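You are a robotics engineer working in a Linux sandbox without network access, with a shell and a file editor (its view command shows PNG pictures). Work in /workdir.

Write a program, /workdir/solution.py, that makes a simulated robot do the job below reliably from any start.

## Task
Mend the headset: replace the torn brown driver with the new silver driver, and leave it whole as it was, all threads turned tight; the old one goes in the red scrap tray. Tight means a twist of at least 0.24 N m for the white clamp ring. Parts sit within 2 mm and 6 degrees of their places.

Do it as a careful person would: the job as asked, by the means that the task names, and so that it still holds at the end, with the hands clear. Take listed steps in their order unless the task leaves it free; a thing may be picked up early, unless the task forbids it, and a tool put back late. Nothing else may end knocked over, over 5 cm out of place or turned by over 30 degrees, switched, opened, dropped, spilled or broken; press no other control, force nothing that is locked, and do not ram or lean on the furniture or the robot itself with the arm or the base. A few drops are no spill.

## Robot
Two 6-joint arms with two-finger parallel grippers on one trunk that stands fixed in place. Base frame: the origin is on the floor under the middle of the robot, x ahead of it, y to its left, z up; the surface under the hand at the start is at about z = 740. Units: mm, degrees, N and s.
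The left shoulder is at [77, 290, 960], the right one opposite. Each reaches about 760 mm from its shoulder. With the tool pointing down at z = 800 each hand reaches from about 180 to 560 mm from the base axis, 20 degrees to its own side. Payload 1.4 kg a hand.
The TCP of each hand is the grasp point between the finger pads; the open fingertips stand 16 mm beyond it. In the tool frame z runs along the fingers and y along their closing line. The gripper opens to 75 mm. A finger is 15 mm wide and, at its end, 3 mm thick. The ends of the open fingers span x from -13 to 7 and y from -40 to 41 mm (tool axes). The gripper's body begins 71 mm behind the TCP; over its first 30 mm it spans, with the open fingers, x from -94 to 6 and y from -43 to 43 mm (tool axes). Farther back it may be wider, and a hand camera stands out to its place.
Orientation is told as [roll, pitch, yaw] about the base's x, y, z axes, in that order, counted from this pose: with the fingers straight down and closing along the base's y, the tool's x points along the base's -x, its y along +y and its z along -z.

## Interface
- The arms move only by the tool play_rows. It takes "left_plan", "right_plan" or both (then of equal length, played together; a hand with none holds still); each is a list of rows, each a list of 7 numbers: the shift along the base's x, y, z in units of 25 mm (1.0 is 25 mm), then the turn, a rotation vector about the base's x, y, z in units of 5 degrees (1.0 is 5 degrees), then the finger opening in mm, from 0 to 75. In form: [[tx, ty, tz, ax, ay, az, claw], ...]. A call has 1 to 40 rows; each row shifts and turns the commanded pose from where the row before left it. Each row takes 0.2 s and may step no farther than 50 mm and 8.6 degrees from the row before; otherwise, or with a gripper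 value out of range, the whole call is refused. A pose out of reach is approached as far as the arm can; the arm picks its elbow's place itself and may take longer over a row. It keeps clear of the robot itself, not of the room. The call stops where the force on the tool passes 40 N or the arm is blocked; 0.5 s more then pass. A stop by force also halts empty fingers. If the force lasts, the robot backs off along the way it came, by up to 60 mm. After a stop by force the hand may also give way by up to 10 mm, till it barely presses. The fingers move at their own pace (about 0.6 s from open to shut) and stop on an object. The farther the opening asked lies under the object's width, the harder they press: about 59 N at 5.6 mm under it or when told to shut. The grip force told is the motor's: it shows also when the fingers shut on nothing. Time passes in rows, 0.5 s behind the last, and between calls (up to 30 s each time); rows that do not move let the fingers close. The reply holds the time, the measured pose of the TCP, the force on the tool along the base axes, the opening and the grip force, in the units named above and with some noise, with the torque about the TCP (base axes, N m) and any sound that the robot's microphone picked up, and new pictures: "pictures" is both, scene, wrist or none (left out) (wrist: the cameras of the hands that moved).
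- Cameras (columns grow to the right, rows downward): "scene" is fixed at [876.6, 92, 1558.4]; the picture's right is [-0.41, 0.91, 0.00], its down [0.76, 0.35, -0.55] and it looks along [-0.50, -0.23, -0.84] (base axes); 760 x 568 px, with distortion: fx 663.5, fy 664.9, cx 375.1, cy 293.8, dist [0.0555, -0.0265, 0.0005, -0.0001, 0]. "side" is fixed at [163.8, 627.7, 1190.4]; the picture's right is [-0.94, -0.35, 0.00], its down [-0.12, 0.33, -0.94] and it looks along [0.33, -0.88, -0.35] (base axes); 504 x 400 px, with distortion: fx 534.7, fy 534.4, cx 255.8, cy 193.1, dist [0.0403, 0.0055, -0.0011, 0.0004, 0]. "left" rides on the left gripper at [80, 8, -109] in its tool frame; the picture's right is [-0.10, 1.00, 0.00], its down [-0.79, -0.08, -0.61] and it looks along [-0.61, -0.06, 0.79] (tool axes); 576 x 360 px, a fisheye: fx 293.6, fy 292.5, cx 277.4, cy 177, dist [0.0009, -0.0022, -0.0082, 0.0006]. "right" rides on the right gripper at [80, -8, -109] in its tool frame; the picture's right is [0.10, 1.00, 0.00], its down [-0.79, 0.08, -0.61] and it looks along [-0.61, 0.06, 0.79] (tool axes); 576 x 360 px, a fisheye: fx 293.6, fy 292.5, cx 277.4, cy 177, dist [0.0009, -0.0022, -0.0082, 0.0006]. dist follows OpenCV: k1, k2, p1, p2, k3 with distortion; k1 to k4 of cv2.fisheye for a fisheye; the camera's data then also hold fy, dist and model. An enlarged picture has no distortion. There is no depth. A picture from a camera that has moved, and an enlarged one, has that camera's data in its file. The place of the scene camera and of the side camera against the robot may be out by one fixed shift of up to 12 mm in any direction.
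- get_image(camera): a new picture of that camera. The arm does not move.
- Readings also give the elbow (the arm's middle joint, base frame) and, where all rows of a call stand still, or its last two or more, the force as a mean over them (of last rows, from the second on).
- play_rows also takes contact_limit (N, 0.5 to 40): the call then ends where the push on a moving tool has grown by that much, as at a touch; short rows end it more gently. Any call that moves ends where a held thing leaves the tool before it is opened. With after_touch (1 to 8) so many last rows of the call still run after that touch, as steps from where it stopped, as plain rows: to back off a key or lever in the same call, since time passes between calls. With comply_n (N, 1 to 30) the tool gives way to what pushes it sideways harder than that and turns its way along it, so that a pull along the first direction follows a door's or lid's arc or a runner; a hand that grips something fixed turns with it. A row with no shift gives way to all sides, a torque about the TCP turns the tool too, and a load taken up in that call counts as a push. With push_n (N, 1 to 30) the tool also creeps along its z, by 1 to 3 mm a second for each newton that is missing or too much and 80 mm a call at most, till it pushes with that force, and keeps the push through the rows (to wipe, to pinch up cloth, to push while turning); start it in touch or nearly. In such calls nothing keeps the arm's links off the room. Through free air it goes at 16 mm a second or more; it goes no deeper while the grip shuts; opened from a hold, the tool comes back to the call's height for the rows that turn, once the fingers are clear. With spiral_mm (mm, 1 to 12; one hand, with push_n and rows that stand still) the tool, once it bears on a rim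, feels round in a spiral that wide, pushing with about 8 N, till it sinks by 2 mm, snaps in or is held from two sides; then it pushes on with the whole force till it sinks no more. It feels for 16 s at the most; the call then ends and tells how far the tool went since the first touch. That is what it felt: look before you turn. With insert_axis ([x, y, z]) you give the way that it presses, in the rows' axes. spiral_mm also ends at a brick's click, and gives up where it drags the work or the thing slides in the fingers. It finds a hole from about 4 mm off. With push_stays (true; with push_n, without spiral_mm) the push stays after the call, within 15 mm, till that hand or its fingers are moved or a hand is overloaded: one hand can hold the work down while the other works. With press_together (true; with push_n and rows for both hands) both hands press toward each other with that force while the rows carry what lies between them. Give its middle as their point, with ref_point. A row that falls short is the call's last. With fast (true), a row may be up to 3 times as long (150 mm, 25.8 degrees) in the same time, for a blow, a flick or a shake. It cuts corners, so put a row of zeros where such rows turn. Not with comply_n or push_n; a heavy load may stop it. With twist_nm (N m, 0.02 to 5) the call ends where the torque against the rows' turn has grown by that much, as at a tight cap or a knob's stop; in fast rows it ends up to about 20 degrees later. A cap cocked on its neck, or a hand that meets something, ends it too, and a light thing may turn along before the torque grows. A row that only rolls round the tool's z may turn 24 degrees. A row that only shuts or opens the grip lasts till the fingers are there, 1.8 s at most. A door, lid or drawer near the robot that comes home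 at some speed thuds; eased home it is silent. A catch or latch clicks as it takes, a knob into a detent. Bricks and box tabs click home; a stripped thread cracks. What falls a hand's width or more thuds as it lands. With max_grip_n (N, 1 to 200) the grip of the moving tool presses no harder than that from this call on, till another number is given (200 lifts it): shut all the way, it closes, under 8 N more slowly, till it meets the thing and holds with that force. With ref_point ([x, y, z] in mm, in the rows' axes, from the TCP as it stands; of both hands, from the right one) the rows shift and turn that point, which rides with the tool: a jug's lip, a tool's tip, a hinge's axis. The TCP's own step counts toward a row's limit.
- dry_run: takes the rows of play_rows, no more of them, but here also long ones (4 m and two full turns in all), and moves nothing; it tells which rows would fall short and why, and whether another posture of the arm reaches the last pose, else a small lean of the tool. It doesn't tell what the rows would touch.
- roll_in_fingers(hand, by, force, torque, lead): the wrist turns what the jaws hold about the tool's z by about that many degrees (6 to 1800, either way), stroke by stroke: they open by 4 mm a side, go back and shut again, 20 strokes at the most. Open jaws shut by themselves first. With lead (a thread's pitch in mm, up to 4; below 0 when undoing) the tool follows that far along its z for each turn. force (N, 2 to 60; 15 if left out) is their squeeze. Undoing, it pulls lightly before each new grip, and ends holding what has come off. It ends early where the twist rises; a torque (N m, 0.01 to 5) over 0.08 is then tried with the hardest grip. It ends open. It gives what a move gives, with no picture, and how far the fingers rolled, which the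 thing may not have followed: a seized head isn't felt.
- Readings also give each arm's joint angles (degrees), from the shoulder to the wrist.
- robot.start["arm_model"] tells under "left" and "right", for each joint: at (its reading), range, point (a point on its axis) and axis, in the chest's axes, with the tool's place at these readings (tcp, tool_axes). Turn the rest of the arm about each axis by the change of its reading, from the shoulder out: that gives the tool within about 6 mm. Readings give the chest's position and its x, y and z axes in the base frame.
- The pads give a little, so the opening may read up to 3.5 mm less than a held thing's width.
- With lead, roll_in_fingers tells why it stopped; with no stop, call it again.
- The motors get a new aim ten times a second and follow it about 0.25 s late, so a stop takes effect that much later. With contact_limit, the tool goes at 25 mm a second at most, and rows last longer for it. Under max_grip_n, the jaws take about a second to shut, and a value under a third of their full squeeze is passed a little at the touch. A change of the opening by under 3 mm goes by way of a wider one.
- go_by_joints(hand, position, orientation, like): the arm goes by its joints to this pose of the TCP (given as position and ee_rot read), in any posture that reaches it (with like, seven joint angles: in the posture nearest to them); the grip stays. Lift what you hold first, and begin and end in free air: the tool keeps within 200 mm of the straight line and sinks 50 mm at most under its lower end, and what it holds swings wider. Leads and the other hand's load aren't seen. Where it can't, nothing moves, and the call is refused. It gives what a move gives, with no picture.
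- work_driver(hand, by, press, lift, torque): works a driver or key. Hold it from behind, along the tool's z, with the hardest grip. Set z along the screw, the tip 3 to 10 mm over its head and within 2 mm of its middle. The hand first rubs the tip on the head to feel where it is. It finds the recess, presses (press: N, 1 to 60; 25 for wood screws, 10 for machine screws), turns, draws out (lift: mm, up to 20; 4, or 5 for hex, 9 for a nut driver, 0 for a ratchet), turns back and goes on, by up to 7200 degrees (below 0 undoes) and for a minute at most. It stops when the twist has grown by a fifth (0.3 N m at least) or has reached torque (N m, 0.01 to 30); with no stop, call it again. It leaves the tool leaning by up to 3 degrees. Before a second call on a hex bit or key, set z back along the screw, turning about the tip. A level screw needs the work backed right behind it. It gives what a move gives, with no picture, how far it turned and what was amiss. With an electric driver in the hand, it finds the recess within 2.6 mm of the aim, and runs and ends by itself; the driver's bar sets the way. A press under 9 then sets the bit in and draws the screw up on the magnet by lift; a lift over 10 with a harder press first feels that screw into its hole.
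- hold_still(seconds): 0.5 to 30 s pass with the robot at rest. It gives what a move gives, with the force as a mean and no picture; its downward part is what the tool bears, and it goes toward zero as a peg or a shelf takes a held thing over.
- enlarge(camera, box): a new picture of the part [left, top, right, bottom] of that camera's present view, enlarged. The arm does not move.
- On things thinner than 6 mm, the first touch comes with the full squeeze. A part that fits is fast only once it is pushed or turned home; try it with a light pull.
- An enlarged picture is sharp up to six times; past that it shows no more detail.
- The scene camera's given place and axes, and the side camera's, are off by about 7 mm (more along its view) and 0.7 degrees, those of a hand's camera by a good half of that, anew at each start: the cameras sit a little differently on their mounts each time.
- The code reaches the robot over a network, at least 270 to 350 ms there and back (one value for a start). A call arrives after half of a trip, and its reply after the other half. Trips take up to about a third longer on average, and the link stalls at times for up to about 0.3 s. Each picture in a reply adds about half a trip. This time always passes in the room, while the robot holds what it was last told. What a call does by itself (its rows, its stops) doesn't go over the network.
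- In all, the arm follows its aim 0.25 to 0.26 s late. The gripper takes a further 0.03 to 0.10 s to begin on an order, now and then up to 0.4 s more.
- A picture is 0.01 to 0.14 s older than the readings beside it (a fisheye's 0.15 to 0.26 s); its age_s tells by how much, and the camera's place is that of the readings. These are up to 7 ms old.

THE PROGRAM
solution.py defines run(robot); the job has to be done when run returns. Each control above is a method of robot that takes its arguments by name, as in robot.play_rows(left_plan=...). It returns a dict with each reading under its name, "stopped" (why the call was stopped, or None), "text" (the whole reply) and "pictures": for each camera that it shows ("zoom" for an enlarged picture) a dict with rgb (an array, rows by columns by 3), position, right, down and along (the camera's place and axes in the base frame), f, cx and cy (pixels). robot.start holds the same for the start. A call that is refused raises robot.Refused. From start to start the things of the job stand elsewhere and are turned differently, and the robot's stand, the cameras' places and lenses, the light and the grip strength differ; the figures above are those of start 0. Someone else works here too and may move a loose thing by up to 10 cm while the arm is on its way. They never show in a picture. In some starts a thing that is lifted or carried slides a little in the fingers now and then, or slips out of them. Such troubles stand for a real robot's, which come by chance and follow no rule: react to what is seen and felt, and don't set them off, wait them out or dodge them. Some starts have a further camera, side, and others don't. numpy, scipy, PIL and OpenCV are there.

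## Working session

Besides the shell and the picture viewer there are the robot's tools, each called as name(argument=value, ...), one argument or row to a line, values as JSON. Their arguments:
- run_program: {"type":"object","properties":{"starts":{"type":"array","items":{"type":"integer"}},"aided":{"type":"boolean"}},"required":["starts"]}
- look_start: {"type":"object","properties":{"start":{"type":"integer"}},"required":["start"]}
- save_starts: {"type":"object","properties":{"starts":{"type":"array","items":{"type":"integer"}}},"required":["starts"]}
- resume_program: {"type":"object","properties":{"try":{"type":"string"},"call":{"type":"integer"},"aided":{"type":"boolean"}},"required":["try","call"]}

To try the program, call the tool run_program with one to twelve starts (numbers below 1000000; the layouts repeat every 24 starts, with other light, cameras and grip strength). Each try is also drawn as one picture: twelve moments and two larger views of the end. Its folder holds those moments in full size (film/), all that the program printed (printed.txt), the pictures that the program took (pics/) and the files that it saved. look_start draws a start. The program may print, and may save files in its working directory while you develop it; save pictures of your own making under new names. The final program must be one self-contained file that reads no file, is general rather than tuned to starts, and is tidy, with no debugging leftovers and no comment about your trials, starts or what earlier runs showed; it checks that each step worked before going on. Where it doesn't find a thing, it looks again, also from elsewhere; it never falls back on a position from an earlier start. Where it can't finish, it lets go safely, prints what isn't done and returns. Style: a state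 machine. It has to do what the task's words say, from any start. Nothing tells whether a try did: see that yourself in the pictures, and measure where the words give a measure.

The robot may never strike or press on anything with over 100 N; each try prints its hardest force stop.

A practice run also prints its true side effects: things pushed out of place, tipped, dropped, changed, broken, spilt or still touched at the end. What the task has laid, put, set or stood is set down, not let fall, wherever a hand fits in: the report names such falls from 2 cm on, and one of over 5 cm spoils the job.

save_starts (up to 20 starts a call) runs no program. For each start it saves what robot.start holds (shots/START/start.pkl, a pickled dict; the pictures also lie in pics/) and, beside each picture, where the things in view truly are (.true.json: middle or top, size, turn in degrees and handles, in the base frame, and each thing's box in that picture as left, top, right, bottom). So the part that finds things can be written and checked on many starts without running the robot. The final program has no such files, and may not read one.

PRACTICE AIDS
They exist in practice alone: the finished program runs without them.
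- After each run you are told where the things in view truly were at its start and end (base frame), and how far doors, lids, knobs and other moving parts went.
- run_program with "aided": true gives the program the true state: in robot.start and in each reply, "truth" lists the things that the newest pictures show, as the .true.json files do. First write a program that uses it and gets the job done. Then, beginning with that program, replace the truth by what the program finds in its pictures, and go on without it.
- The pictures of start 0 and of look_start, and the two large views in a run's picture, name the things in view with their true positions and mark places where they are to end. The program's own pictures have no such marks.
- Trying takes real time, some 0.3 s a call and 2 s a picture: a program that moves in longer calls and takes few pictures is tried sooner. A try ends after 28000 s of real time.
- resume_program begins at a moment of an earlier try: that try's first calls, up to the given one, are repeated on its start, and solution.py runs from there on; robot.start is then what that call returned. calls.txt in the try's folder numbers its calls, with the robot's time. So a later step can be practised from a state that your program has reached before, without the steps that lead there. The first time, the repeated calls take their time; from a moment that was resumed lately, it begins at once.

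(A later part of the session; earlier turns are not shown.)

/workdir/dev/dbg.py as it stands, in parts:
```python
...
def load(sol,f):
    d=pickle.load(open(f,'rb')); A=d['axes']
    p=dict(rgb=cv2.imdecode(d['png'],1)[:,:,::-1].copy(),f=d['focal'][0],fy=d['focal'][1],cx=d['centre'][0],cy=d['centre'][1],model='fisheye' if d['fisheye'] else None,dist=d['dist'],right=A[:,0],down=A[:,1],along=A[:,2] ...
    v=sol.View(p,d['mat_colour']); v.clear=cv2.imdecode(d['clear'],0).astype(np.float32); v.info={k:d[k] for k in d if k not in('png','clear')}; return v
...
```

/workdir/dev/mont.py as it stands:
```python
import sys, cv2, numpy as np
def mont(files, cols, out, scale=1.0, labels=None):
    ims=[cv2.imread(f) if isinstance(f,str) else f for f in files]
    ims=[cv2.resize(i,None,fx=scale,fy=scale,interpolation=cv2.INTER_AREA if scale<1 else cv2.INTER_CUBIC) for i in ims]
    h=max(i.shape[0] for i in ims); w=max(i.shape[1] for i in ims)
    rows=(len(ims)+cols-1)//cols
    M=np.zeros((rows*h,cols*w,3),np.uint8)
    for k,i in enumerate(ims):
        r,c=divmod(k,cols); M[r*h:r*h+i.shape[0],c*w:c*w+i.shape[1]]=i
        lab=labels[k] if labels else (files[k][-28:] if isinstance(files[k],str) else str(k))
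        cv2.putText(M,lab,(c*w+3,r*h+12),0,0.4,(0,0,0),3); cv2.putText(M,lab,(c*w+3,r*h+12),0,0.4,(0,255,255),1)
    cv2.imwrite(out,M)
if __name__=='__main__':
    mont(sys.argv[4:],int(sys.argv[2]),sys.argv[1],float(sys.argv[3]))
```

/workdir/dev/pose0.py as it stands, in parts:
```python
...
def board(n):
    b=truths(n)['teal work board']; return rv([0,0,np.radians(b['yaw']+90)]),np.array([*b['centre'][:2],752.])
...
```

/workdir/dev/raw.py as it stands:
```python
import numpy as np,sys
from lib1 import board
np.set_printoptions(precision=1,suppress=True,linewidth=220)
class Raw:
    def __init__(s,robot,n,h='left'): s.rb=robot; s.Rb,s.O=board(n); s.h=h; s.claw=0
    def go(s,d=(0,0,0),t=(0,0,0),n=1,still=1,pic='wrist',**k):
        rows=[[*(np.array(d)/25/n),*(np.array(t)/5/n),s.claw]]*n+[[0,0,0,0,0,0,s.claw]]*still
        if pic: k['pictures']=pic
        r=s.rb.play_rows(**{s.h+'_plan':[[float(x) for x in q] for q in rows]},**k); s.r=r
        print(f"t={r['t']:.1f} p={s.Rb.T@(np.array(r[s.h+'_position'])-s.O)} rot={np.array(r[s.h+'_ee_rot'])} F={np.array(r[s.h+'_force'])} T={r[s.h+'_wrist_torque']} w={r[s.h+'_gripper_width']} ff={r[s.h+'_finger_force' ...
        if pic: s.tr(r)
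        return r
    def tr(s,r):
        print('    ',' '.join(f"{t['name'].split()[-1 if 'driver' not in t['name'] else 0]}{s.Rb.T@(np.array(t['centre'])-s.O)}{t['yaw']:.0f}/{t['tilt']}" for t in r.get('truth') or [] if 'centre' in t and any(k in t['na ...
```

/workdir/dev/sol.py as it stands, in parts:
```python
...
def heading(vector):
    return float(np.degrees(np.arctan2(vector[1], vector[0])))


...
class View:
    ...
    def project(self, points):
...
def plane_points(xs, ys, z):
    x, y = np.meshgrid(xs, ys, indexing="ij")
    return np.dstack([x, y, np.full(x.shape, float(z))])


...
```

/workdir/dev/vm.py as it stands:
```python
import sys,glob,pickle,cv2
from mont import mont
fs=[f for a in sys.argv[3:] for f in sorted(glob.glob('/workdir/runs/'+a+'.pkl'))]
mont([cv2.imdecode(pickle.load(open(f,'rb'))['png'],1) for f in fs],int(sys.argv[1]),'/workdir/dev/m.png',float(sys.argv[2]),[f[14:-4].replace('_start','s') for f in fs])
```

resume_program(
  try="030_start0",
  call=34,
  aided=true,
)

```text
start 0: the program ran to its end; ended at 66 s after 10 calls; force stops 0; side effects: hs pad is still touched; picture: runs/031_start0/film.png
truly, at the start (base frame, mm): new silver driver middle [424.0, -84.0, 760.0], turned -74.0 degrees; copper grille middle [497.0, 95.0, 789.0], turned -90.0 degrees; white clamp ring middle [497.0, 95.0, 787.0], turned -90.0 degrees; grey ear pad middle [497.0, 95.0, 793.0], turned -90.0 degrees; torn brown driver middle [497.0, 95.0, 783.0], turned -90.0 degrees; scrap top [395.0, -215.0, 756.0], turned -90.0 degrees; one-ear headset middle [437.0, 97.0, 768.0], turned -90.0 degrees; red scrap tray middle [395.0, -215.0, 763.0], turned -90.0 degrees; teal work board middle [435.0, 65.0, 756.0], turned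 -90.0 degrees
truly, at the end (base frame, mm): new silver driver middle [424.0, -84.0, 760.0], turned -74.0 degrees; copper grille middle [493.0, 98.0, 803.0], turned -87.0 degrees; white clamp ring middle [494.0, 98.0, 801.0], turned -87.0 degrees; grey ear pad middle [493.0, 98.0, 807.0], turned -87.0 degrees; torn brown driver middle [494.0, 98.0, 797.0], turned -87.0 degrees; scrap top [395.0, -215.0, 756.0], turned -90.0 degrees; one-ear headset middle [435.0, 98.0, 780.0], turned -87.0 degrees; teal work board middle [435.0, 65.0, 756.0], turned -90.0 degrees; red scrap tray middle [395.0, -215.0, 763.0], turned -90.0 degrees; headset leaflet middle [783.0, -31.0, 873.0], turned -80.0 degrees
.13] w=18.5 ff=27.7  []
     new[ -11. -149.    8.]-74/0 grille[61. 31. 39.]-89/1 ring[61. 31. 36.]-89/1 pad[61. 31. 43.]-88/1 torn[61. 31. 33.]-89/1 headset[ 1. 32. 18.]-89/1
t=57.7 p=[75.1 67.9 63.6] rot=[  0.8  -8.9 -23.2] F=[-2.7  0.7 -2. ] T=[0.06, -0.07, -0.1] w=18.5 ff=27.6  []
     new[ -11. -149.    8.]-74/0 grille[61. 31. 40.]-88/1 ring[61. 31. 38.]-88/1 pad[61. 31. 44.]-88/1 torn[61. 31. 34.]-88/1 headset[ 1. 32. 19.]-88/1
t=59.3 p=[74.7 67.8 66.1] rot=[  0.9  -8.6 -23.2] F=[-1.2  1.3 -3. ] T=[0.03, -0.05, -0.11] w=18.5 ff=27.8  []
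     new[ -11. -149.    8.]-74/0 grille[60. 32. 42.]-88/2 ring[60. 32. 40.]-88/2 pad[60. 31. 46.]-88/2 torn[60. 32. 36.]-88/2 headset[ 1. 32. 20.]-88/2
t=60.9 p=[73.7 68.2 68.9] rot=[  0.9  -8.2 -23.3] F=[-4.3  2.3 -3.1] T=[0.06, -0.07, -0.03] w=18.5 ff=27.0  []
     new[ -11. -149.    8.]-74/0 grille[60. 32. 44.]-88/2 ring[60. 32. 42.]-88/2 pad[60. 32. 48.]-88/2 torn[60. 32. 38.]-88/2 headset[ 1. 33. 22.]-88/2
t=62.4 p=[73.2 68.8 71. ] rot=[  0.9  -8.  -23.2] F=[-1.3  0.8 -2.4] T=[0.04, -0.08, -0.07] w=18.1 ff=26.6  []
     new[ -11. -149.    8.]-74/0 grille[59. 32. 46.]-87/3 ring[59. 32. 43.]-87/3 pad[59. 32. 49.]-87/3 torn[59. 32. 39.]-87/3 headset[ 0. 33. 23.]-87/3
t=64.0 p=[71.9 69.2 72.2] rot=[  0.9  -7.6 -23.2] F=[-0.9  0.9 -2.8] T=[0.06, -0.08, -0.12] w=18.1 ff=26.2  []
     new[ -11. -149.    8.]-74/0 grille[58. 33. 47.]-87/3 ring[58. 33. 44.]-87/3 pad[58. 33. 50.]-87/3 torn[58. 33. 40.]-87/3 headset[-1. 33. 23.]-87/3
t=65.6 p=[72.  69.  76.5] rot=[  1.   -7.5 -23.2] F=[-3.4  1.3 -3.1] T=[0.08, -0.08, -0.09] w=18.1 ff=26.6  []
     new[ -11. -149.    8.]-74/0 grille[58. 33. 51.]-87/3 ring[59. 33. 49.]-87/3 pad[58. 33. 55.]-87/3 torn[59. 33. 45.]-87/3 headset[ 0. 33. 28.]-87/3
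t: 65.6
left_position: [507.0, 134.0, 828.5]
left_ee_rot: [1.0, -7.5, -23.2]
left_force: [-3.4, 1.3, -3.1]
left_wrist_torque: [0.08, -0.08, -0.09]
left_gripper_width: 18.1
left_finger_force: 26.6
left_joint angles: [20.8, 56.1, 0.0, 55.6, 60.8, 90.7, -2.4]
left_elbow: [282.3, 214.2, 1105.0]
right_position: [295.7, -268.3, 979.4]
right_ee_rot: [2.3, -14.5, 36.7]
right_force: [0.7, 1.0, -0.4]
right_wrist_torque: [-0.06, 0.04, -0.03]
right_gripper_width: 75.0
right_finger_force: 0.1
right_joint angles: [6.4, -9.8, 0.0, 112.7, 65.7, 80.8, -29.6]
right_elbow: [36.7, -303.0, 1222.5]
left joints allow a turn about the tool's z of: [120.0, -120.0]
chest position: [-0.1, 0.1, 960.0]
chest axes: [[1.0, 0.0, 0.0], [0.0, 1.0, 0.0], [0.0, 0.0, 1.0]]
```

```bash
cat > /workdir/solution.py <<'E'
import sys; sys.path.insert(0,'/workdir/dev')
from raw import *
def run(robot):
    L=Raw(robot,0)
    L.go(still=6,max_grip_n=200)
    for i in range(3): L.go([0,0,5],n=2)
    for i in range(3): L.go([0,0,-5],n=2)
    print('twist about cup')
    c=np.array([-15.5,-34.6,0])
    for i in range(4): L.go(t=[0,0,4],n=2,ref_point=c.tolist())
    for i in range(4): L.go([0,0,5],n=2)
E
```

```text
(no output)
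```

resume_program(
  try="030_start0",
  call=34,
  aided=true,
)

```text
start 0: the program ran to its end; ended at 75 s after 15 calls; force stops 0; side effects: hs pad is still touched; picture: runs/032_start0/film.png
truly, at the start (base frame, mm): new silver driver middle [424.0, -84.0, 760.0], turned -74.0 degrees; copper grille middle [497.0, 95.0, 789.0], turned -90.0 degrees; white clamp ring middle [497.0, 95.0, 787.0], turned -90.0 degrees; grey ear pad middle [497.0, 95.0, 793.0], turned -90.0 degrees; torn brown driver middle [497.0, 95.0, 783.0], turned -90.0 degrees; scrap top [395.0, -215.0, 756.0], turned -90.0 degrees; one-ear headset middle [437.0, 97.0, 768.0], turned -90.0 degrees; red scrap tray middle [395.0, -215.0, 763.0], turned -90.0 degrees; teal work board middle [435.0, 65.0, 756.0], turned -90.0 degrees
truly, at the end (base frame, mm): new silver driver middle [424.0, -84.0, 760.0], turned -74.0 degrees; copper grille middle [497.0, 96.0, 790.0], turned -88.0 degrees; white clamp ring middle [497.0, 96.0, 788.0], turned -88.0 degrees; grey ear pad middle [497.0, 96.0, 794.0], turned -72.0 degrees; torn brown driver middle [497.0, 96.0, 784.0], turned -88.0 degrees; scrap top [395.0, -215.0, 756.0], turned -90.0 degrees; one-ear headset middle [437.0, 97.0, 770.0], turned -88.0 degrees; teal work board middle [435.0, 65.0, 756.0], turned -90.0 degrees; red scrap tray middle [395.0, -215.0, 763.0], turned -90.0 degrees; headset leaflet middle [783.0, -31.0, 873.0], turned -80.0 degrees
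-149.    8.]-74/0 grille[61. 31. 39.]-89/1 ring[61. 31. 36.]-89/1 pad[61. 31. 42.]-88/1 torn[61. 31. 32.]-89/1 headset[ 1. 32. 18.]-89/1
t=61.9 p=[75.3 68.  61. ] rot=[  0.9  -9.  -23.3] F=[-0.6  0.7  1.7] T=[-0.06, 0.16, -0.13] w=18.2 ff=59.2  []
     new[ -11. -149.    8.]-74/0 grille[61. 31. 38.]-89/0 ring[61. 31. 36.]-89/0 pad[61. 31. 42.]-87/1 torn[61. 31. 32.]-89/0 headset[ 2. 32. 18.]-89/0
twist about cup
t=63.5 p=[74.2 68.8 60.2] rot=[  0.7  -9.1 -21.1] F=[3.6 0.2 1.8] T=[-0.28, -0.03, -0.3] w=17.6 ff=59.3  []
     new[ -11. -149.    8.]-74/0 grille[62. 31. 37.]-89/0 ring[62. 31. 35.]-89/0 pad[62. 31. 41.]-85/0 torn[62. 31. 31.]-89/0 headset[ 2. 32. 17.]-89/0
t=65.1 p=[72.1 69.4 59.8] rot=[  0.9  -9.3 -17.7] F=[2.6 0.6 3.2] T=[-0.34, -0.16, -0.34] w=17.6 ff=58.8  []
     new[ -11. -149.    8.]-74/0 grille[62. 31. 37.]-89/0 ring[62. 31. 35.]-89/0 pad[62. 31. 41.]-82/0 torn[62. 31. 31.]-89/0 headset[ 2. 32. 17.]-89/0
t=66.7 p=[69.9 70.6 59.6] rot=[  1.   -9.3 -13.6] F=[ 2.3 -0.1  3.8] T=[-0.24, -0.18, -0.33] w=17.6 ff=59.2  []
     new[ -11. -149.    8.]-74/0 grille[62. 31. 37.]-89/0 ring[62. 31. 35.]-89/0 pad[62. 31. 41.]-78/0 torn[62. 31. 31.]-89/0 headset[ 2. 32. 17.]-89/0
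t=68.2 p=[67.5 71.3 59.6] rot=[ 1.2 -9.4 -9.7] F=[ 3.3 -0.8  3.5] T=[-0.14, -0.15, -0.29] w=17.6 ff=59.6  []
     new[ -11. -149.    8.]-74/0 grille[62. 31. 37.]-89/0 ring[62. 31. 35.]-89/0 pad[62. 31. 41.]-74/0 torn[62. 31. 31.]-89/0 headset[ 2. 32. 17.]-89/0
t=69.9 p=[67.1 71.3 59.8] rot=[ 1.2 -9.4 -9.2] F=[1.8 0.1 0.2] T=[0.01, -0.07, -0.21] w=18.3 ff=58.8  []
     new[ -11. -149.    8.]-74/0 grille[62. 31. 37.]-89/0 ring[62. 31. 35.]-89/0 pad[62. 31. 41.]-73/0 torn[62. 31. 31.]-89/0 headset[ 2. 32. 17.]-89/0
t=71.5 p=[66.9 71.4 60.1] rot=[ 1.2 -9.3 -8.7] F=[ 1.6 -0.2 -2. ] T=[0.01, -0.14, -0.24] w=18.3 ff=58.8  []
     new[ -11. -149.    8.]-74/0 grille[62. 31. 37.]-89/0 ring[62. 31. 35.]-89/0 pad[62. 31. 41.]-73/0 torn[62. 31. 31.]-89/0 headset[ 2. 32. 17.]-89/0
t=73.0 p=[66.6 71.1 60.3] rot=[ 1.2 -9.2 -8.5] F=[-1.9  0.3 -2.9] T=[-0.01, -0.13, -0.18] w=18.0 ff=59.3  []
     new[ -11. -149.    8.]-74/0 grille[62. 31. 37.]-89/0 ring[62. 31. 35.]-89/0 pad[62. 31. 41.]-73/0 torn[62. 31. 31.]-89/0 headset[ 2. 32. 17.]-89/0
t=74.6 p=[66.3 71.  61.7] rot=[ 1.3 -9.1 -8.3] F=[-0.7  1.1 -3.3] T=[0.08, -0.14, -0.16] w=18.0 ff=59.0  []
     new[ -11. -149.    8.]-74/0 grille[62. 31. 38.]-88/0 ring[62. 31. 36.]-88/0 pad[62. 31. 42.]-72/0 torn[62. 31. 32.]-88/0 headset[ 2. 32. 18.]-88/0
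```

```bash
cd /workdir/runs; cat 032*/printed.txt | sed 's/new\[[^]]*\]-*[0-9]*\/[0-9]* //; s/grille\[[^]]*\]-*[0-9]*\/[0-9]* //; s/torn\[[^]]*\]-*[0-9]*\/[0-9]* //'
```

```text
t=52.4 p=[76.9 66.2 59.5] rot=[  0.7  -9.7 -23.3] F=[ 2.7 -0.2  2.7] T=[-0.11, -0.08, -0.15] w=18.2 ff=59.3  []
     ring[62. 30. 35.]-89/0 pad[62. 30. 41.]-89/0 headset[ 3. 32. 17.]-89/0
t=54.0 p=[77.1 66.8 59.7] rot=[  0.7  -9.6 -23.3] F=[ 1.2 -0.3 -0.1] T=[-0.06, -0.05, -0.14] w=18.2 ff=59.1  []
     ring[62. 30. 35.]-89/0 pad[62. 30. 41.]-89/0 headset[ 3. 32. 17.]-89/0
t=55.6 p=[75.6 67.6 60.7] rot=[  0.8  -9.1 -23.3] F=[-3.1  0.7 -2. ] T=[-0.09, -0.1, -0.14] w=18.2 ff=59.5  []
     ring[61. 31. 35.]-89/0 pad[61. 31. 41.]-88/0 headset[ 1. 32. 17.]-89/0
t=57.2 p=[75.4 68.  62.2] rot=[  0.9  -9.  -23.3] F=[-1.5  0.9 -2.9] T=[0.03, -0.08, -0.12] w=18.2 ff=59.1  []
     ring[61. 31. 36.]-89/1 pad[61. 31. 42.]-88/1 headset[ 1. 32. 18.]-89/1
t=58.8 p=[75.2 67.6 62.1] rot=[  0.9  -9.  -23.4] F=[-0.7  0.4 -2.2] T=[0.02, -0.01, -0.15] w=18.2 ff=58.8  []
     ring[61. 31. 36.]-89/1 pad[61. 31. 42.]-88/1 headset[ 1. 32. 18.]-89/1
t=60.4 p=[75.2 67.9 61.9] rot=[  0.9  -9.  -23.3] F=[0.1 0.  0.8] T=[0.03, 0.02, -0.09] w=18.2 ff=59.0  []
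     ring[61. 31. 36.]-89/1 pad[61. 31. 42.]-88/1 headset[ 1. 32. 18.]-89/1
t=61.9 p=[75.3 68.  61. ] rot=[  0.9  -9.  -23.3] F=[-0.6  0.7  1.7] T=[-0.06, 0.16, -0.13] w=18.2 ff=59.2  []
     ring[61. 31. 36.]-89/0 pad[61. 31. 42.]-87/1 headset[ 2. 32. 18.]-89/0
twist about cup
t=63.5 p=[74.2 68.8 60.2] rot=[  0.7  -9.1 -21.1] F=[3.6 0.2 1.8] T=[-0.28, -0.03, -0.3] w=17.6 ff=59.3  []
     ring[62. 31. 35.]-89/0 pad[62. 31. 41.]-85/0 headset[ 2. 32. 17.]-89/0
t=65.1 p=[72.1 69.4 59.8] rot=[  0.9  -9.3 -17.7] F=[2.6 0.6 3.2] T=[-0.34, -0.16, -0.34] w=17.6 ff=58.8  []
     ring[62. 31. 35.]-89/0 pad[62. 31. 41.]-82/0 headset[ 2. 32. 17.]-89/0
t=66.7 p=[69.9 70.6 59.6] rot=[  1.   -9.3 -13.6] F=[ 2.3 -0.1  3.8] T=[-0.24, -0.18, -0.33] w=17.6 ff=59.2  []
     ring[62. 31. 35.]-89/0 pad[62. 31. 41.]-78/0 headset[ 2. 32. 17.]-89/0
t=68.2 p=[67.5 71.3 59.6] rot=[ 1.2 -9.4 -9.7] F=[ 3.3 -0.8  3.5] T=[-0.14, -0.15, -0.29] w=17.6 ff=59.6  []
     ring[62. 31. 35.]-89/0 pad[62. 31. 41.]-74/0 headset[ 2. 32. 17.]-89/0
t=69.9 p=[67.1 71.3 59.8] rot=[ 1.2 -9.4 -9.2] F=[1.8 0.1 0.2] T=[0.01, -0.07, -0.21] w=18.3 ff=58.8  []
     ring[62. 31. 35.]-89/0 pad[62. 31. 41.]-73/0 headset[ 2. 32. 17.]-89/0
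t=71.5 p=[66.9 71.4 60.1] rot=[ 1.2 -9.3 -8.7] F=[ 1.6 -0.2 -2. ] T=[0.01, -0.14, -0.24] w=18.3 ff=58.8  []
     ring[62. 31. 35.]-89/0 pad[62. 31. 41.]-73/0 headset[ 2. 32. 17.]-89/0
t=73.0 p=[66.6 71.1 60.3] rot=[ 1.2 -9.2 -8.5] F=[-1.9  0.3 -2.9] T=[-0.01, -0.13, -0.18] w=18.0 ff=59.3  []
     ring[62. 31. 35.]-89/0 pad[62. 31. 41.]-73/0 headset[ 2. 32. 17.]-89/0
t=74.6 p=[66.3 71.  61.7] rot=[ 1.3 -9.1 -8.3] F=[-0.7  1.1 -3.3] T=[0.08, -0.14, -0.16] w=18.0 ff=59.0  []
     ring[62. 31. 36.]-88/0 pad[62. 31. 42.]-72/0 headset[ 2. 32. 18.]-88/0
```

```bash
cd /workdir/dev; sed -i "s/('pad','ring','headset','grille','driver')/s.keys/; s/s.claw=0$/s.claw=0; s.keys=('pad','ring','headset')/" raw.py; cat > /workdir/solution.py <<'E'
import sys; sys.path.insert(0,'/workdir/dev')
from raw import *
from scipy.spatial.transform import Rotation as R
def run(robot):
    L=Raw(robot,0)
    L.go(still=4,max_grip_n=200)
    L.go([0,0,18],n=4)
    c=np.array([-15.5,-34.6,0])
    for a in (12,12,-12,-12,-12,-12,12,12):
        L.go(t=[0,0,a],n=3,ref_point=c.tolist()); c=R.from_euler('z',a,degrees=True).apply(c)
    for i in range(2): L.go([0,0,8],n=2)
E
```

```text
(no output)
```

resume_program(
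  try="030_start0",
  call=34,
  aided=true,
)

```text
start 0: the program ran to its end; ended at 72 s after 12 calls; force stops 0; side effects: hs pad is still touched; picture: runs/033_start0/film.png
truly, at the start (base frame, mm): new silver driver middle [424.0, -84.0, 760.0], turned -74.0 degrees; copper grille middle [497.0, 95.0, 789.0], turned -90.0 degrees; white clamp ring middle [497.0, 95.0, 787.0], turned -90.0 degrees; grey ear pad middle [497.0, 95.0, 793.0], turned -90.0 degrees; torn brown driver middle [497.0, 95.0, 783.0], turned -90.0 degrees; scrap top [395.0, -215.0, 756.0], turned -90.0 degrees; one-ear headset middle [437.0, 97.0, 768.0], turned -90.0 degrees; red scrap tray middle [395.0, -215.0, 763.0], turned -90.0 degrees; teal work board middle [435.0, 65.0, 756.0], turned -90.0 degrees
truly, at the end (base frame, mm): new silver driver middle [424.0, -84.0, 760.0], turned -74.0 degrees; copper grille middle [491.0, 89.0, 804.0], turned -89.0 degrees; white clamp ring middle [491.0, 89.0, 802.0], turned -89.0 degrees; grey ear pad middle [491.0, 89.0, 808.0], turned -87.0 degrees; torn brown driver middle [492.0, 89.0, 798.0], turned -89.0 degrees; scrap top [395.0, -215.0, 756.0], turned -90.0 degrees; one-ear headset middle [432.0, 90.0, 783.0], turned -89.0 degrees; teal work board middle [435.0, 65.0, 756.0], turned -90.0 degrees; red scrap tray middle [395.0, -215.0, 763.0], turned -90.0 degrees; headset leaflet middle [783.0, -31.0, 873.0], turned -80.0 degrees
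t=52.0 p=[76.9 66.2 59.5] rot=[  0.7  -9.7 -23.3] F=[ 2.7 -0.2  2.7] T=[-0.11, -0.07, -0.15] w=18.2 ff=59.3  []
     ring[62. 30. 35.]-89/0 pad[62. 30. 41.]-89/0 headset[ 3. 32. 17.]-89/0
t=54.0 p=[75.4 68.  63.3] rot=[  0.9  -8.9 -23.4] F=[-1.5  1.4 -2.7] T=[0.02, -0.12, -0.18] w=18.2 ff=59.1  []
     ring[61. 31. 37.]-88/1 pad[61. 31. 43.]-88/1 headset[ 1. 32. 19.]-88/1
t=55.9 p=[70.6 70.7 64.9] rot=[  1.6  -8.8 -14.8] F=[ 4.2 -0.6 -1.8] T=[-0.1, -0.03, -0.4] w=18.3 ff=59.5  []
     ring[61. 32. 38.]-88/1 pad[61. 31. 44.]-80/1 headset[ 1. 32. 20.]-88/1
t=57.6 p=[63.6 71.9 65.2] rot=[ 1.9 -9.4 -3. ] F=[ 4.9 -1.7 -2. ] T=[0.01, -0.13, -0.38] w=18.3 ff=59.4  []
     ring[61. 32. 39.]-88/1 pad[61. 32. 45.]-70/1 headset[ 1. 32. 20.]-88/1
t=59.5 p=[67.9 65.5 71.9] rot=[ 0.1 -9.1 -9.3] F=[-4.6  0.8 -2.5] T=[0.07, -0.08, 0.11] w=18.4 ff=59.0  []
     ring[62. 24. 47.]-94/1 pad[62. 25. 53.]-74/1 headset[ 3. 31. 28.]-94/1
t=61.3 p=[72.5 61.3 72.7] rot=[ -1.1  -9.3 -19.5] F=[-3.4  0.3 -0.4] T=[0.0, 0.11, 0.36] w=18.4 ff=59.5  []
     ring[62. 21. 48.]-97/2 pad[61. 21. 55.]-83/2 headset[ 3. 30. 29.]-97/2
t=63.1 p=[80.2 49.  77.3] rot=[ -2.  -10.7 -32.6] F=[-4.3 -0.4 -0.9] T=[-0.08, 0.05, 0.31] w=18.4 ff=58.9  []
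     ring[61.  9. 54.]-105/5 pad[61. 10. 60.]-96/5 headset[ 4. 25. 32.]-105/5
t=64.8 p=[83.1 37.2 77.8] rot=[ -3.  -11.7 -43.9] F=[-5.9 -0.6  0.7] T=[-0.19, 0.14, 0.29] w=17.8 ff=58.8  []
     ring[57.  1. 55.]-111/6 pad[56.  2. 61.]-108/6 headset[ 2. 22. 33.]-111/6
t=66.6 p=[82.3 53.5 75.3] rot=[ -1.1 -10.2 -35. ] F=[ 1.2 -1.7  0.1] T=[-0.16, 0.07, -0.03] w=17.8 ff=58.4  []
     ring[62. 16. 51.]-100/4 pad[62. 16. 57.]-99/4 headset[ 4. 27. 30.]-100/4
t=68.4 p=[72.2 60.6 74.7] rot=[ -1.   -8.8 -23.4] F=[ 4.4 -2.7  2.3] T=[-0.16, 0.11, -0.07] w=18.2 ff=59.5  []
     ring[58. 20. 50.]-89/3 pad[58. 20. 57.]-87/3 headset[-1. 20. 31.]-89/3
t=70.0 p=[73.3 62.6 74.9] rot=[ -0.4  -8.7 -23.3] F=[ 1.6 -1.  -1.1] T=[-0.06, 0.0, 0.0] w=18.2 ff=59.2  []
     ring[59. 22. 50.]-89/3 pad[59. 22. 56.]-87/3 headset[ 0. 23. 30.]-89/3
t=71.5 p=[70.8 64.2 75.6] rot=[ -0.2  -8.  -23.2] F=[-0.7 -0.2 -2.3] T=[-0.06, -0.03, -0.07] w=18.2 ff=58.7  []
     ring[56. 24. 50.]-89/2 pad[56. 24. 56.]-87/2 headset[-3. 25. 31.]-89/2
```

```bash
cd /workdir/dev; cat > t1.py <<'E'
import sol,dbg,numpy as np,cv2
from mont import mont
out=[]
for f,z in (('v0005w',20),('v0010w',20),('v0016w',20)):
    v=dbg.load(sol,f'/workdir/runs/030_start0/{f}.pkl')
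    P=sol.plane_points(np.arange(140,-110,-0.5),np.arange(190,-150,-0.5),z)
    px=v.project(P).astype(np.float32); im=cv2.remap(v.rgb[:,:,::-1],px[...,0],px[...,1],cv2.INTER_CUBIC).copy()
    for x in range(-100,141,20):
        for y in range(-140,191,20): cv2.circle(im,(int((190-y)*2),int((140-x)*2)),2 if x or y else 5,(0,255,255) if x%100 or y%100 else (0,0,255),-1)
    out.append(im)
out.append(dbg.load(sol,'/workdir/runs/030_start0/v0013z.pkl').rgb[:,:,::-1])
mont(out,2,'m.png',0.9,['a','b','c','d'])
from lib1 import board
for n in range(24):
    R,O=board(n); c=O+R@[62,30,0]
    print(n,c[:2].round(),round(sol.heading(R[:,0])),'dist L,R',round(np.hypot(c[0]-77,c[1]-290)),round(np.hypot(c[0]-77,c[1]+290)))
E
python3 t1.py
```

```text
0 [497.  95.] 0 dist L,R 463 570
1 [497.  95.] 0 dist L,R 463 570
2 [426. 136.] 45 dist L,R 381 551
3 [547. 195.] 0 dist L,R 480 675
4 [447. 195.] 0 dist L,R 382 610
5 [497. 145.] 0 dist L,R 444 605
6 [497. 195.] 0 dist L,R 431 642
7 [497. 195.] 0 dist L,R 431 642
8 [447. 145.] 0 dist L,R 397 571
9 [547. 195.] 0 dist L,R 480 675
10 [497. 145.] 0 dist L,R 444 605
11 [447. 145.] 0 dist L,R 397 571
12 [547. 145.] 0 dist L,R 492 640
13 [497. 145.] 0 dist L,R 444 605
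14 [547.  95.] 0 dist L,R 509 608
15 [497.  45.] 0 dist L,R 486 537
16 [547.  95.] 0 dist L,R 509 608
17 [447.  95.] 0 dist L,R 418 534
18 [547.  95.] 0 dist L,R 509 608
19 [497. 195.] 0 dist L,R 431 642
20 [447.  95.] 0 dist L,R 418 534
21 [497. 145.] 0 dist L,R 444 605
22 [547.  95.] 0 dist L,R 509 608
23 [547. 145.] 0 dist L,R 492 640
```

View /workdir/dev/m.png

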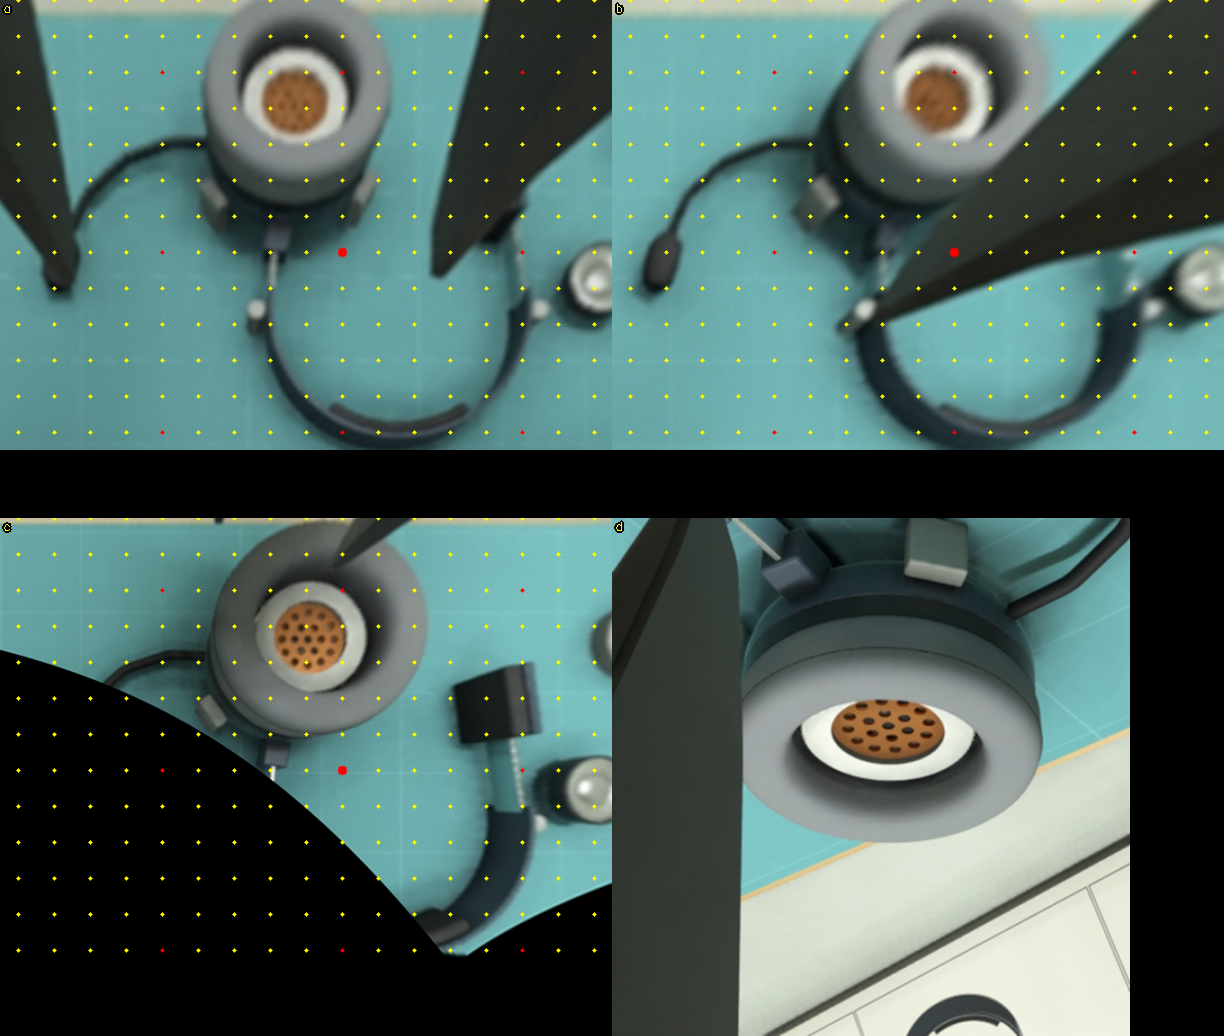

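```bash
cd /workdir/dev; python3 vm.py 4 0.5 '030_start0/v0072z' '030_start0/v0102z' '030_start0/v0130z' '030_start0/v0142z' '030_start0/v0160z' '030_start0/v0188z' '030_start0/v0216z' '030_start0/v0246z' '030_start4/v0238z' '030_start4/v0198z' '030_start4/v0215z' '030_start4/v0223z'; grep -n "click\|thud\|sound" ../runs/007_start0/printed.txt | cut -c1-200
```

```text
(no output)
```

View /workdir/dev/m.png

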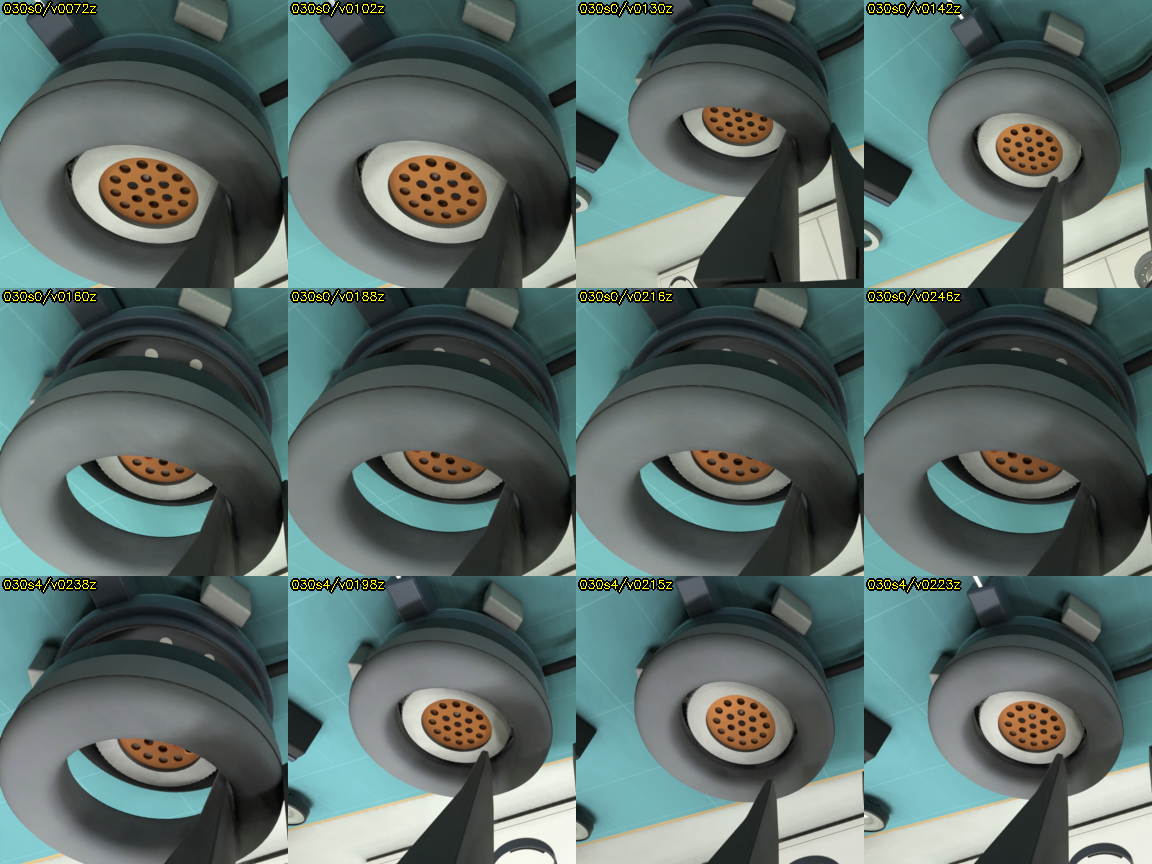

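```bash
cd /workdir/runs; sed -n 38,52p 030_start0/printed.txt; sed -n 115,132p 030_start0/calls.txt; cd ../dev;  python3 vm.py 3 0.65 '030_start0/v0110z' '030_start0/v0118z' '030_start0/v0130z' '030_start0/v0129w' '030_start0/v0139z' '030_start4/v0198z'
```

```text
    [109] look l  tip=[81.6 66.7 78.6] rpy=[  0.4 -12.3 -23.5] jump=[ 0.6 -0.4  0.9] n=[241] w=40.4
    [116] descend () {'above': 21.5} ok=True steps=4 tip-goal=[ 0.7 -0.7 20.4]
    [117] look l  tip=[88.  63.  65.6] rpy=[  0.  -12.2 -23.3] jump=[0.1 0.4 0.3] n=[214] w=40.4
    [120] descend () {'above': 16.0} ok=True steps=2 tip-goal=[-0.2 -0.  14.7]
    [126] descend () {'stall': 3} ok=False steps=6 tip-goal=[ 0.5 -0.5  4.1]
    [129] look l  tip=[83.3 63.2 49.6] rpy=[ -0.3 -11.8 -23.4] jump=[-0.3 -0.2 -0.4] n=[233] w=17.2
  setback: the ear pad has tipped in the fingers
take pad off
    [138] look l  tip=[84.3 62.8 72.1] rpy=[ -0.4 -11.5 -23.4] jump=[-0.  -0.2 -0.3] n=[257] w=40.1
    [140] descend () {'above': 21.5} ok=True steps=0 tip-goal=[-0.8 -0.5 22.4]
    [141] look l  tip=[80.8 64.7 67.1] rpy=[ -0.  -11.1 -23.4] jump=[ 0.1  0.1 -0.4] n=[248] w=40.1
    [144] descend () {'above': 16.0} ok=True steps=2 tip-goal=[-0.1 -0.2 15.5]
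    [151] descend () {'stall': 3} ok=True steps=7 tip-goal=[0.4 0.1 0.3]
    [154] look l  tip=[81.2 64.6 44.7] rpy=[ -0.  -12.5 -23.4] jump=[-0.3 -0.   0.8] n=[213] w=18.6
    [159] look l  tip=[78.8 65.8 71.3] rpy=[  0.  -11.3 -23.4] jump=[-0.1  0.5 -0.7] n=[256] w=18.3
115 152.8 s play_rows
116 153.8 s play_rows
117 154.8 s play_rows
118 155.9 s enlarge
119 157.3 s play_rows
120 158.3 s play_rows
121 159.3 s play_rows
122 160.3 s play_rows
123 161.3 s play_rows
124 162.3 s play_rows
125 163.5 s play_rows
126 164.5 s play_rows
127 165.5 s play_rows
128 169.1 s play_rows
129 170.1 s play_rows
130 171.1 s enlarge
131 172.4 s play_rows
132 174.2 s play_rows
```

View /workdir/dev/m.png

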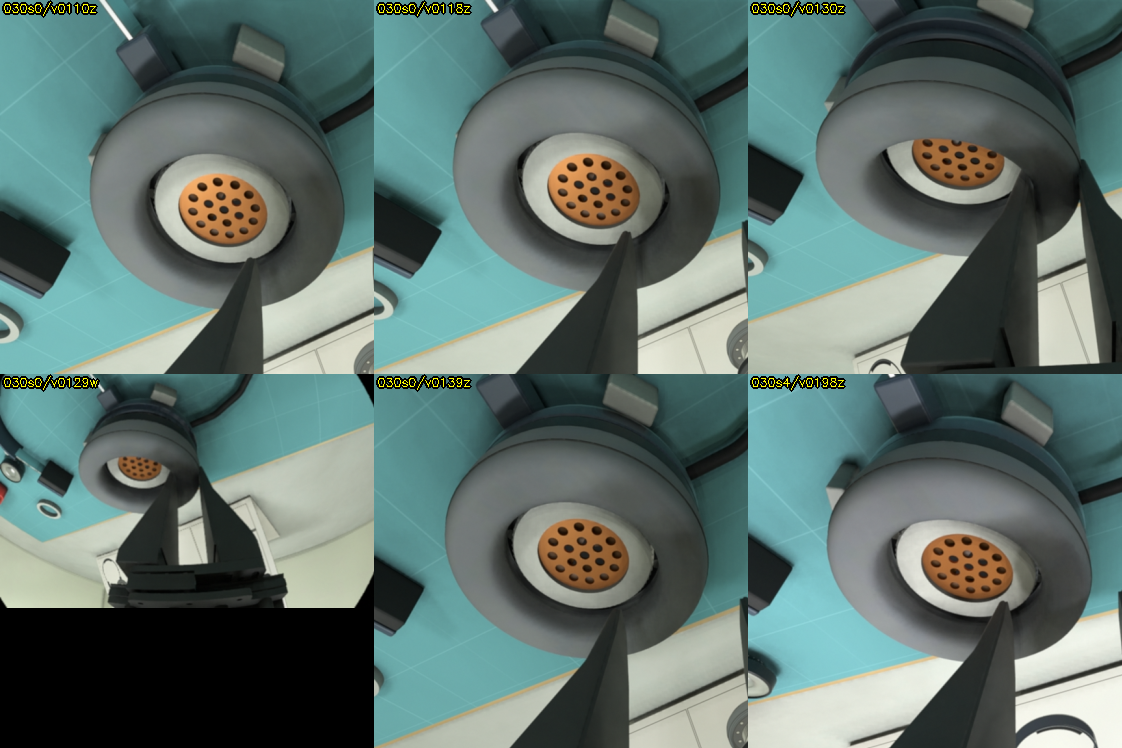

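```bash
cat > /workdir/solution.py <<'E'
import sys; sys.path.insert(0,'/workdir/dev')
from raw import *
from scipy.spatial.transform import Rotation as R
def run(robot):
    L=Raw(robot,0)
    L.go(still=4,max_grip_n=200)
    L.go([0,0,-12],n=4)
    c=np.array([-58,-36,-28.])
    for i in range(6):
        L.go(t=[0,-2.5,0],n=2,ref_point=c.tolist()); c=R.from_euler('y',-2.5,degrees=True).apply(c)
    L.go([0,0,12],t=[0,8,0],n=4)
    for i in range(3): L.go([0,0,8],n=2)
E
```

```text
(no output)
```

resume_program(
  try="030_start0",
  call=34,
  aided=true,
)

```text
start 0: the program ran to its end; ended at 71 s after 12 calls; force stops 0; side effects: hs frame was pushed out of place; hs pad is still touched; picture: runs/034_start0/film.png
truly, at the start (base frame, mm): new silver driver middle [424.0, -84.0, 760.0], turned -74.0 degrees; copper grille middle [497.0, 95.0, 789.0], turned -90.0 degrees; white clamp ring middle [497.0, 95.0, 787.0], turned -90.0 degrees; grey ear pad middle [497.0, 95.0, 793.0], turned -90.0 degrees; torn brown driver middle [497.0, 95.0, 783.0], turned -90.0 degrees; scrap top [395.0, -215.0, 756.0], turned -90.0 degrees; one-ear headset middle [437.0, 97.0, 768.0], turned -90.0 degrees; red scrap tray middle [395.0, -215.0, 763.0], turned -90.0 degrees; teal work board middle [435.0, 65.0, 756.0], turned -90.0 degrees
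truly, at the end (base frame, mm): new silver driver middle [424.0, -84.0, 760.0], turned -74.0 degrees; copper grille middle [483.0, 98.0, 811.0], turned -89.0 degrees; white clamp ring middle [482.0, 98.0, 808.0], turned -89.0 degrees; grey ear pad middle [483.0, 97.0, 814.0], turned -87.0 degrees; torn brown driver middle [482.0, 98.0, 805.0], turned -89.0 degrees; scrap top [395.0, -215.0, 756.0], turned -90.0 degrees; one-ear headset middle [421.0, 99.0, 799.0], turned -89.0 degrees; teal work board middle [435.0, 65.0, 756.0], turned -90.0 degrees; red scrap tray middle [395.0, -215.0, 763.0], turned -90.0 degrees; headset leaflet middle [783.0, -31.0, 873.0], turned -80.0 degrees
t=52.0 p=[76.9 66.2 59.5] rot=[  0.7  -9.7 -23.3] F=[ 2.7 -0.2  2.7] T=[-0.11, -0.07, -0.15] w=18.2 ff=59.3  []
     ring[62. 30. 35.]-89/0 pad[62. 30. 41.]-89/0 headset[ 3. 32. 17.]-89/0
t=54.0 p=[76.8 66.6 59. ] rot=[  0.7  -9.7 -23.4] F=[ 3.9 -0.9  5.6] T=[-0.06, -0.01, -0.21] w=18.2 ff=59.2  []
     ring[62. 30. 35.]-89/0 pad[62. 30. 41.]-89/0 headset[ 3. 32. 16.]-89/0
t=55.6 p=[75.9 66.4 58.8] rot=[  1.4 -11.6 -23.7] F=[ 2.5 -2.   4.8] T=[0.06, 0.11, -0.22] w=18.1 ff=58.5  []
     ring[62. 30. 35.]-89/0 pad[62. 30. 41.]-88/0 headset[ 3. 32. 17.]-89/0
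t=57.2 p=[75.2 66.7 58.2] rot=[  2.2 -14.  -24. ] F=[ 3.7 -0.9  3.8] T=[0.02, 0.19, -0.16] w=18.0 ff=58.5  []
     ring[62. 30. 35.]-89/0 pad[62. 30. 41.]-88/0 headset[ 3. 32. 17.]-89/0
t=58.8 p=[74.6 66.6 57.7] rot=[  3.1 -16.2 -24.3] F=[ 4.5 -1.1  3.5] T=[-0.01, 0.23, -0.13] w=18.0 ff=59.2  []
     ring[62. 30. 35.]-89/0 pad[62. 30. 41.]-88/0 headset[ 3. 32. 17.]-89/0
t=60.4 p=[73.7 67.5 57.3] rot=[  4.4 -18.4 -24.3] F=[ 4.1 -0.2  2.1] T=[-0.04, 0.25, -0.16] w=18.0 ff=58.9  []
     ring[62. 31. 35.]-89/0 pad[62. 31. 41.]-87/0 headset[ 3. 32. 16.]-89/0
t=61.9 p=[73.3 68.2 56.8] rot=[  5.3 -20.7 -24.5] F=[ 5.2 -0.4  2. ] T=[-0.04, 0.31, -0.08] w=18.0 ff=58.8  []
     ring[62. 32. 35.]-88/0 pad[62. 32. 41.]-87/0 headset[ 2. 32. 16.]-88/0
t=63.5 p=[72.  68.4 58.4] rot=[  6.4 -23.  -24.8] F=[ 4.8 -0.6 -0.5] T=[-0.08, 0.31, -0.08] w=18.0 ff=58.9  []
     ring[62. 32. 37.]-88/1 pad[62. 32. 43.]-87/1 headset[ 2. 32. 18.]-88/1
t=65.5 p=[65.2 69.4 69.3] rot=[  4.5 -15.6 -24. ] F=[ 0.  -0.3 -2.4] T=[0.16, -0.08, -0.01] w=18.1 ff=58.8  []
     ring[51. 31. 47.]-89/7 pad[52. 31. 53.]-87/7 headset[-10.  32.  36.]-89/7
t=67.1 p=[63.9 69.6 72.1] rot=[  4.5 -15.  -24. ] F=[-2.7  0.6 -1.2] T=[0.13, -0.14, -0.02] w=18.1 ff=58.5  []
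     ring[49. 32. 49.]-89/7 pad[50. 31. 56.]-87/7 headset[-12.  33.  39.]-89/7
t=68.7 p=[62.5 70.6 75.8] rot=[  4.5 -14.4 -24. ] F=[-1.5  1.2 -2.7] T=[0.13, -0.1, -0.02] w=18.1 ff=59.1  []
     ring[48. 32. 53.]-89/8 pad[49. 32. 59.]-87/8 headset[-14.  34.  43.]-89/8
t=70.2 p=[62.3 70.7 79.7] rot=[  4.5 -14.  -24. ] F=[-0.1 -0.5 -3.4] T=[0.08, -0.1, -0.01] w=18.1 ff=59.3  []
     ring[47. 33. 56.]-89/8 pad[48. 32. 62.]-87/8 headset[-15.  34.  47.]-89/8
```

```bash
cat > /workdir/solution.py <<'E'
import sys; sys.path.insert(0,'/workdir/dev')
from raw import *
from scipy.spatial.transform import Rotation as R
def run(robot):
    L=Raw(robot,0); L.claw=40
    L.go()
    L.go([0,0,-8],n=4)
    L.go([0,0,-8],n=4)
    L.claw=0
    L.go(still=8,max_grip_n=200)
    ax=np.array([0.917,-0.398,0]); c=np.array([-3.6,-8.3,-15])
    for i in range(5):
        L.go(t=3*ax,n=2,ref_point=c.tolist())
    L.go([0,0,16],t=-15*ax,n=4,ref_point=c.tolist())
    for i in range(2): L.go([0,0,10],n=2)
E
```

```text
(no output)
```

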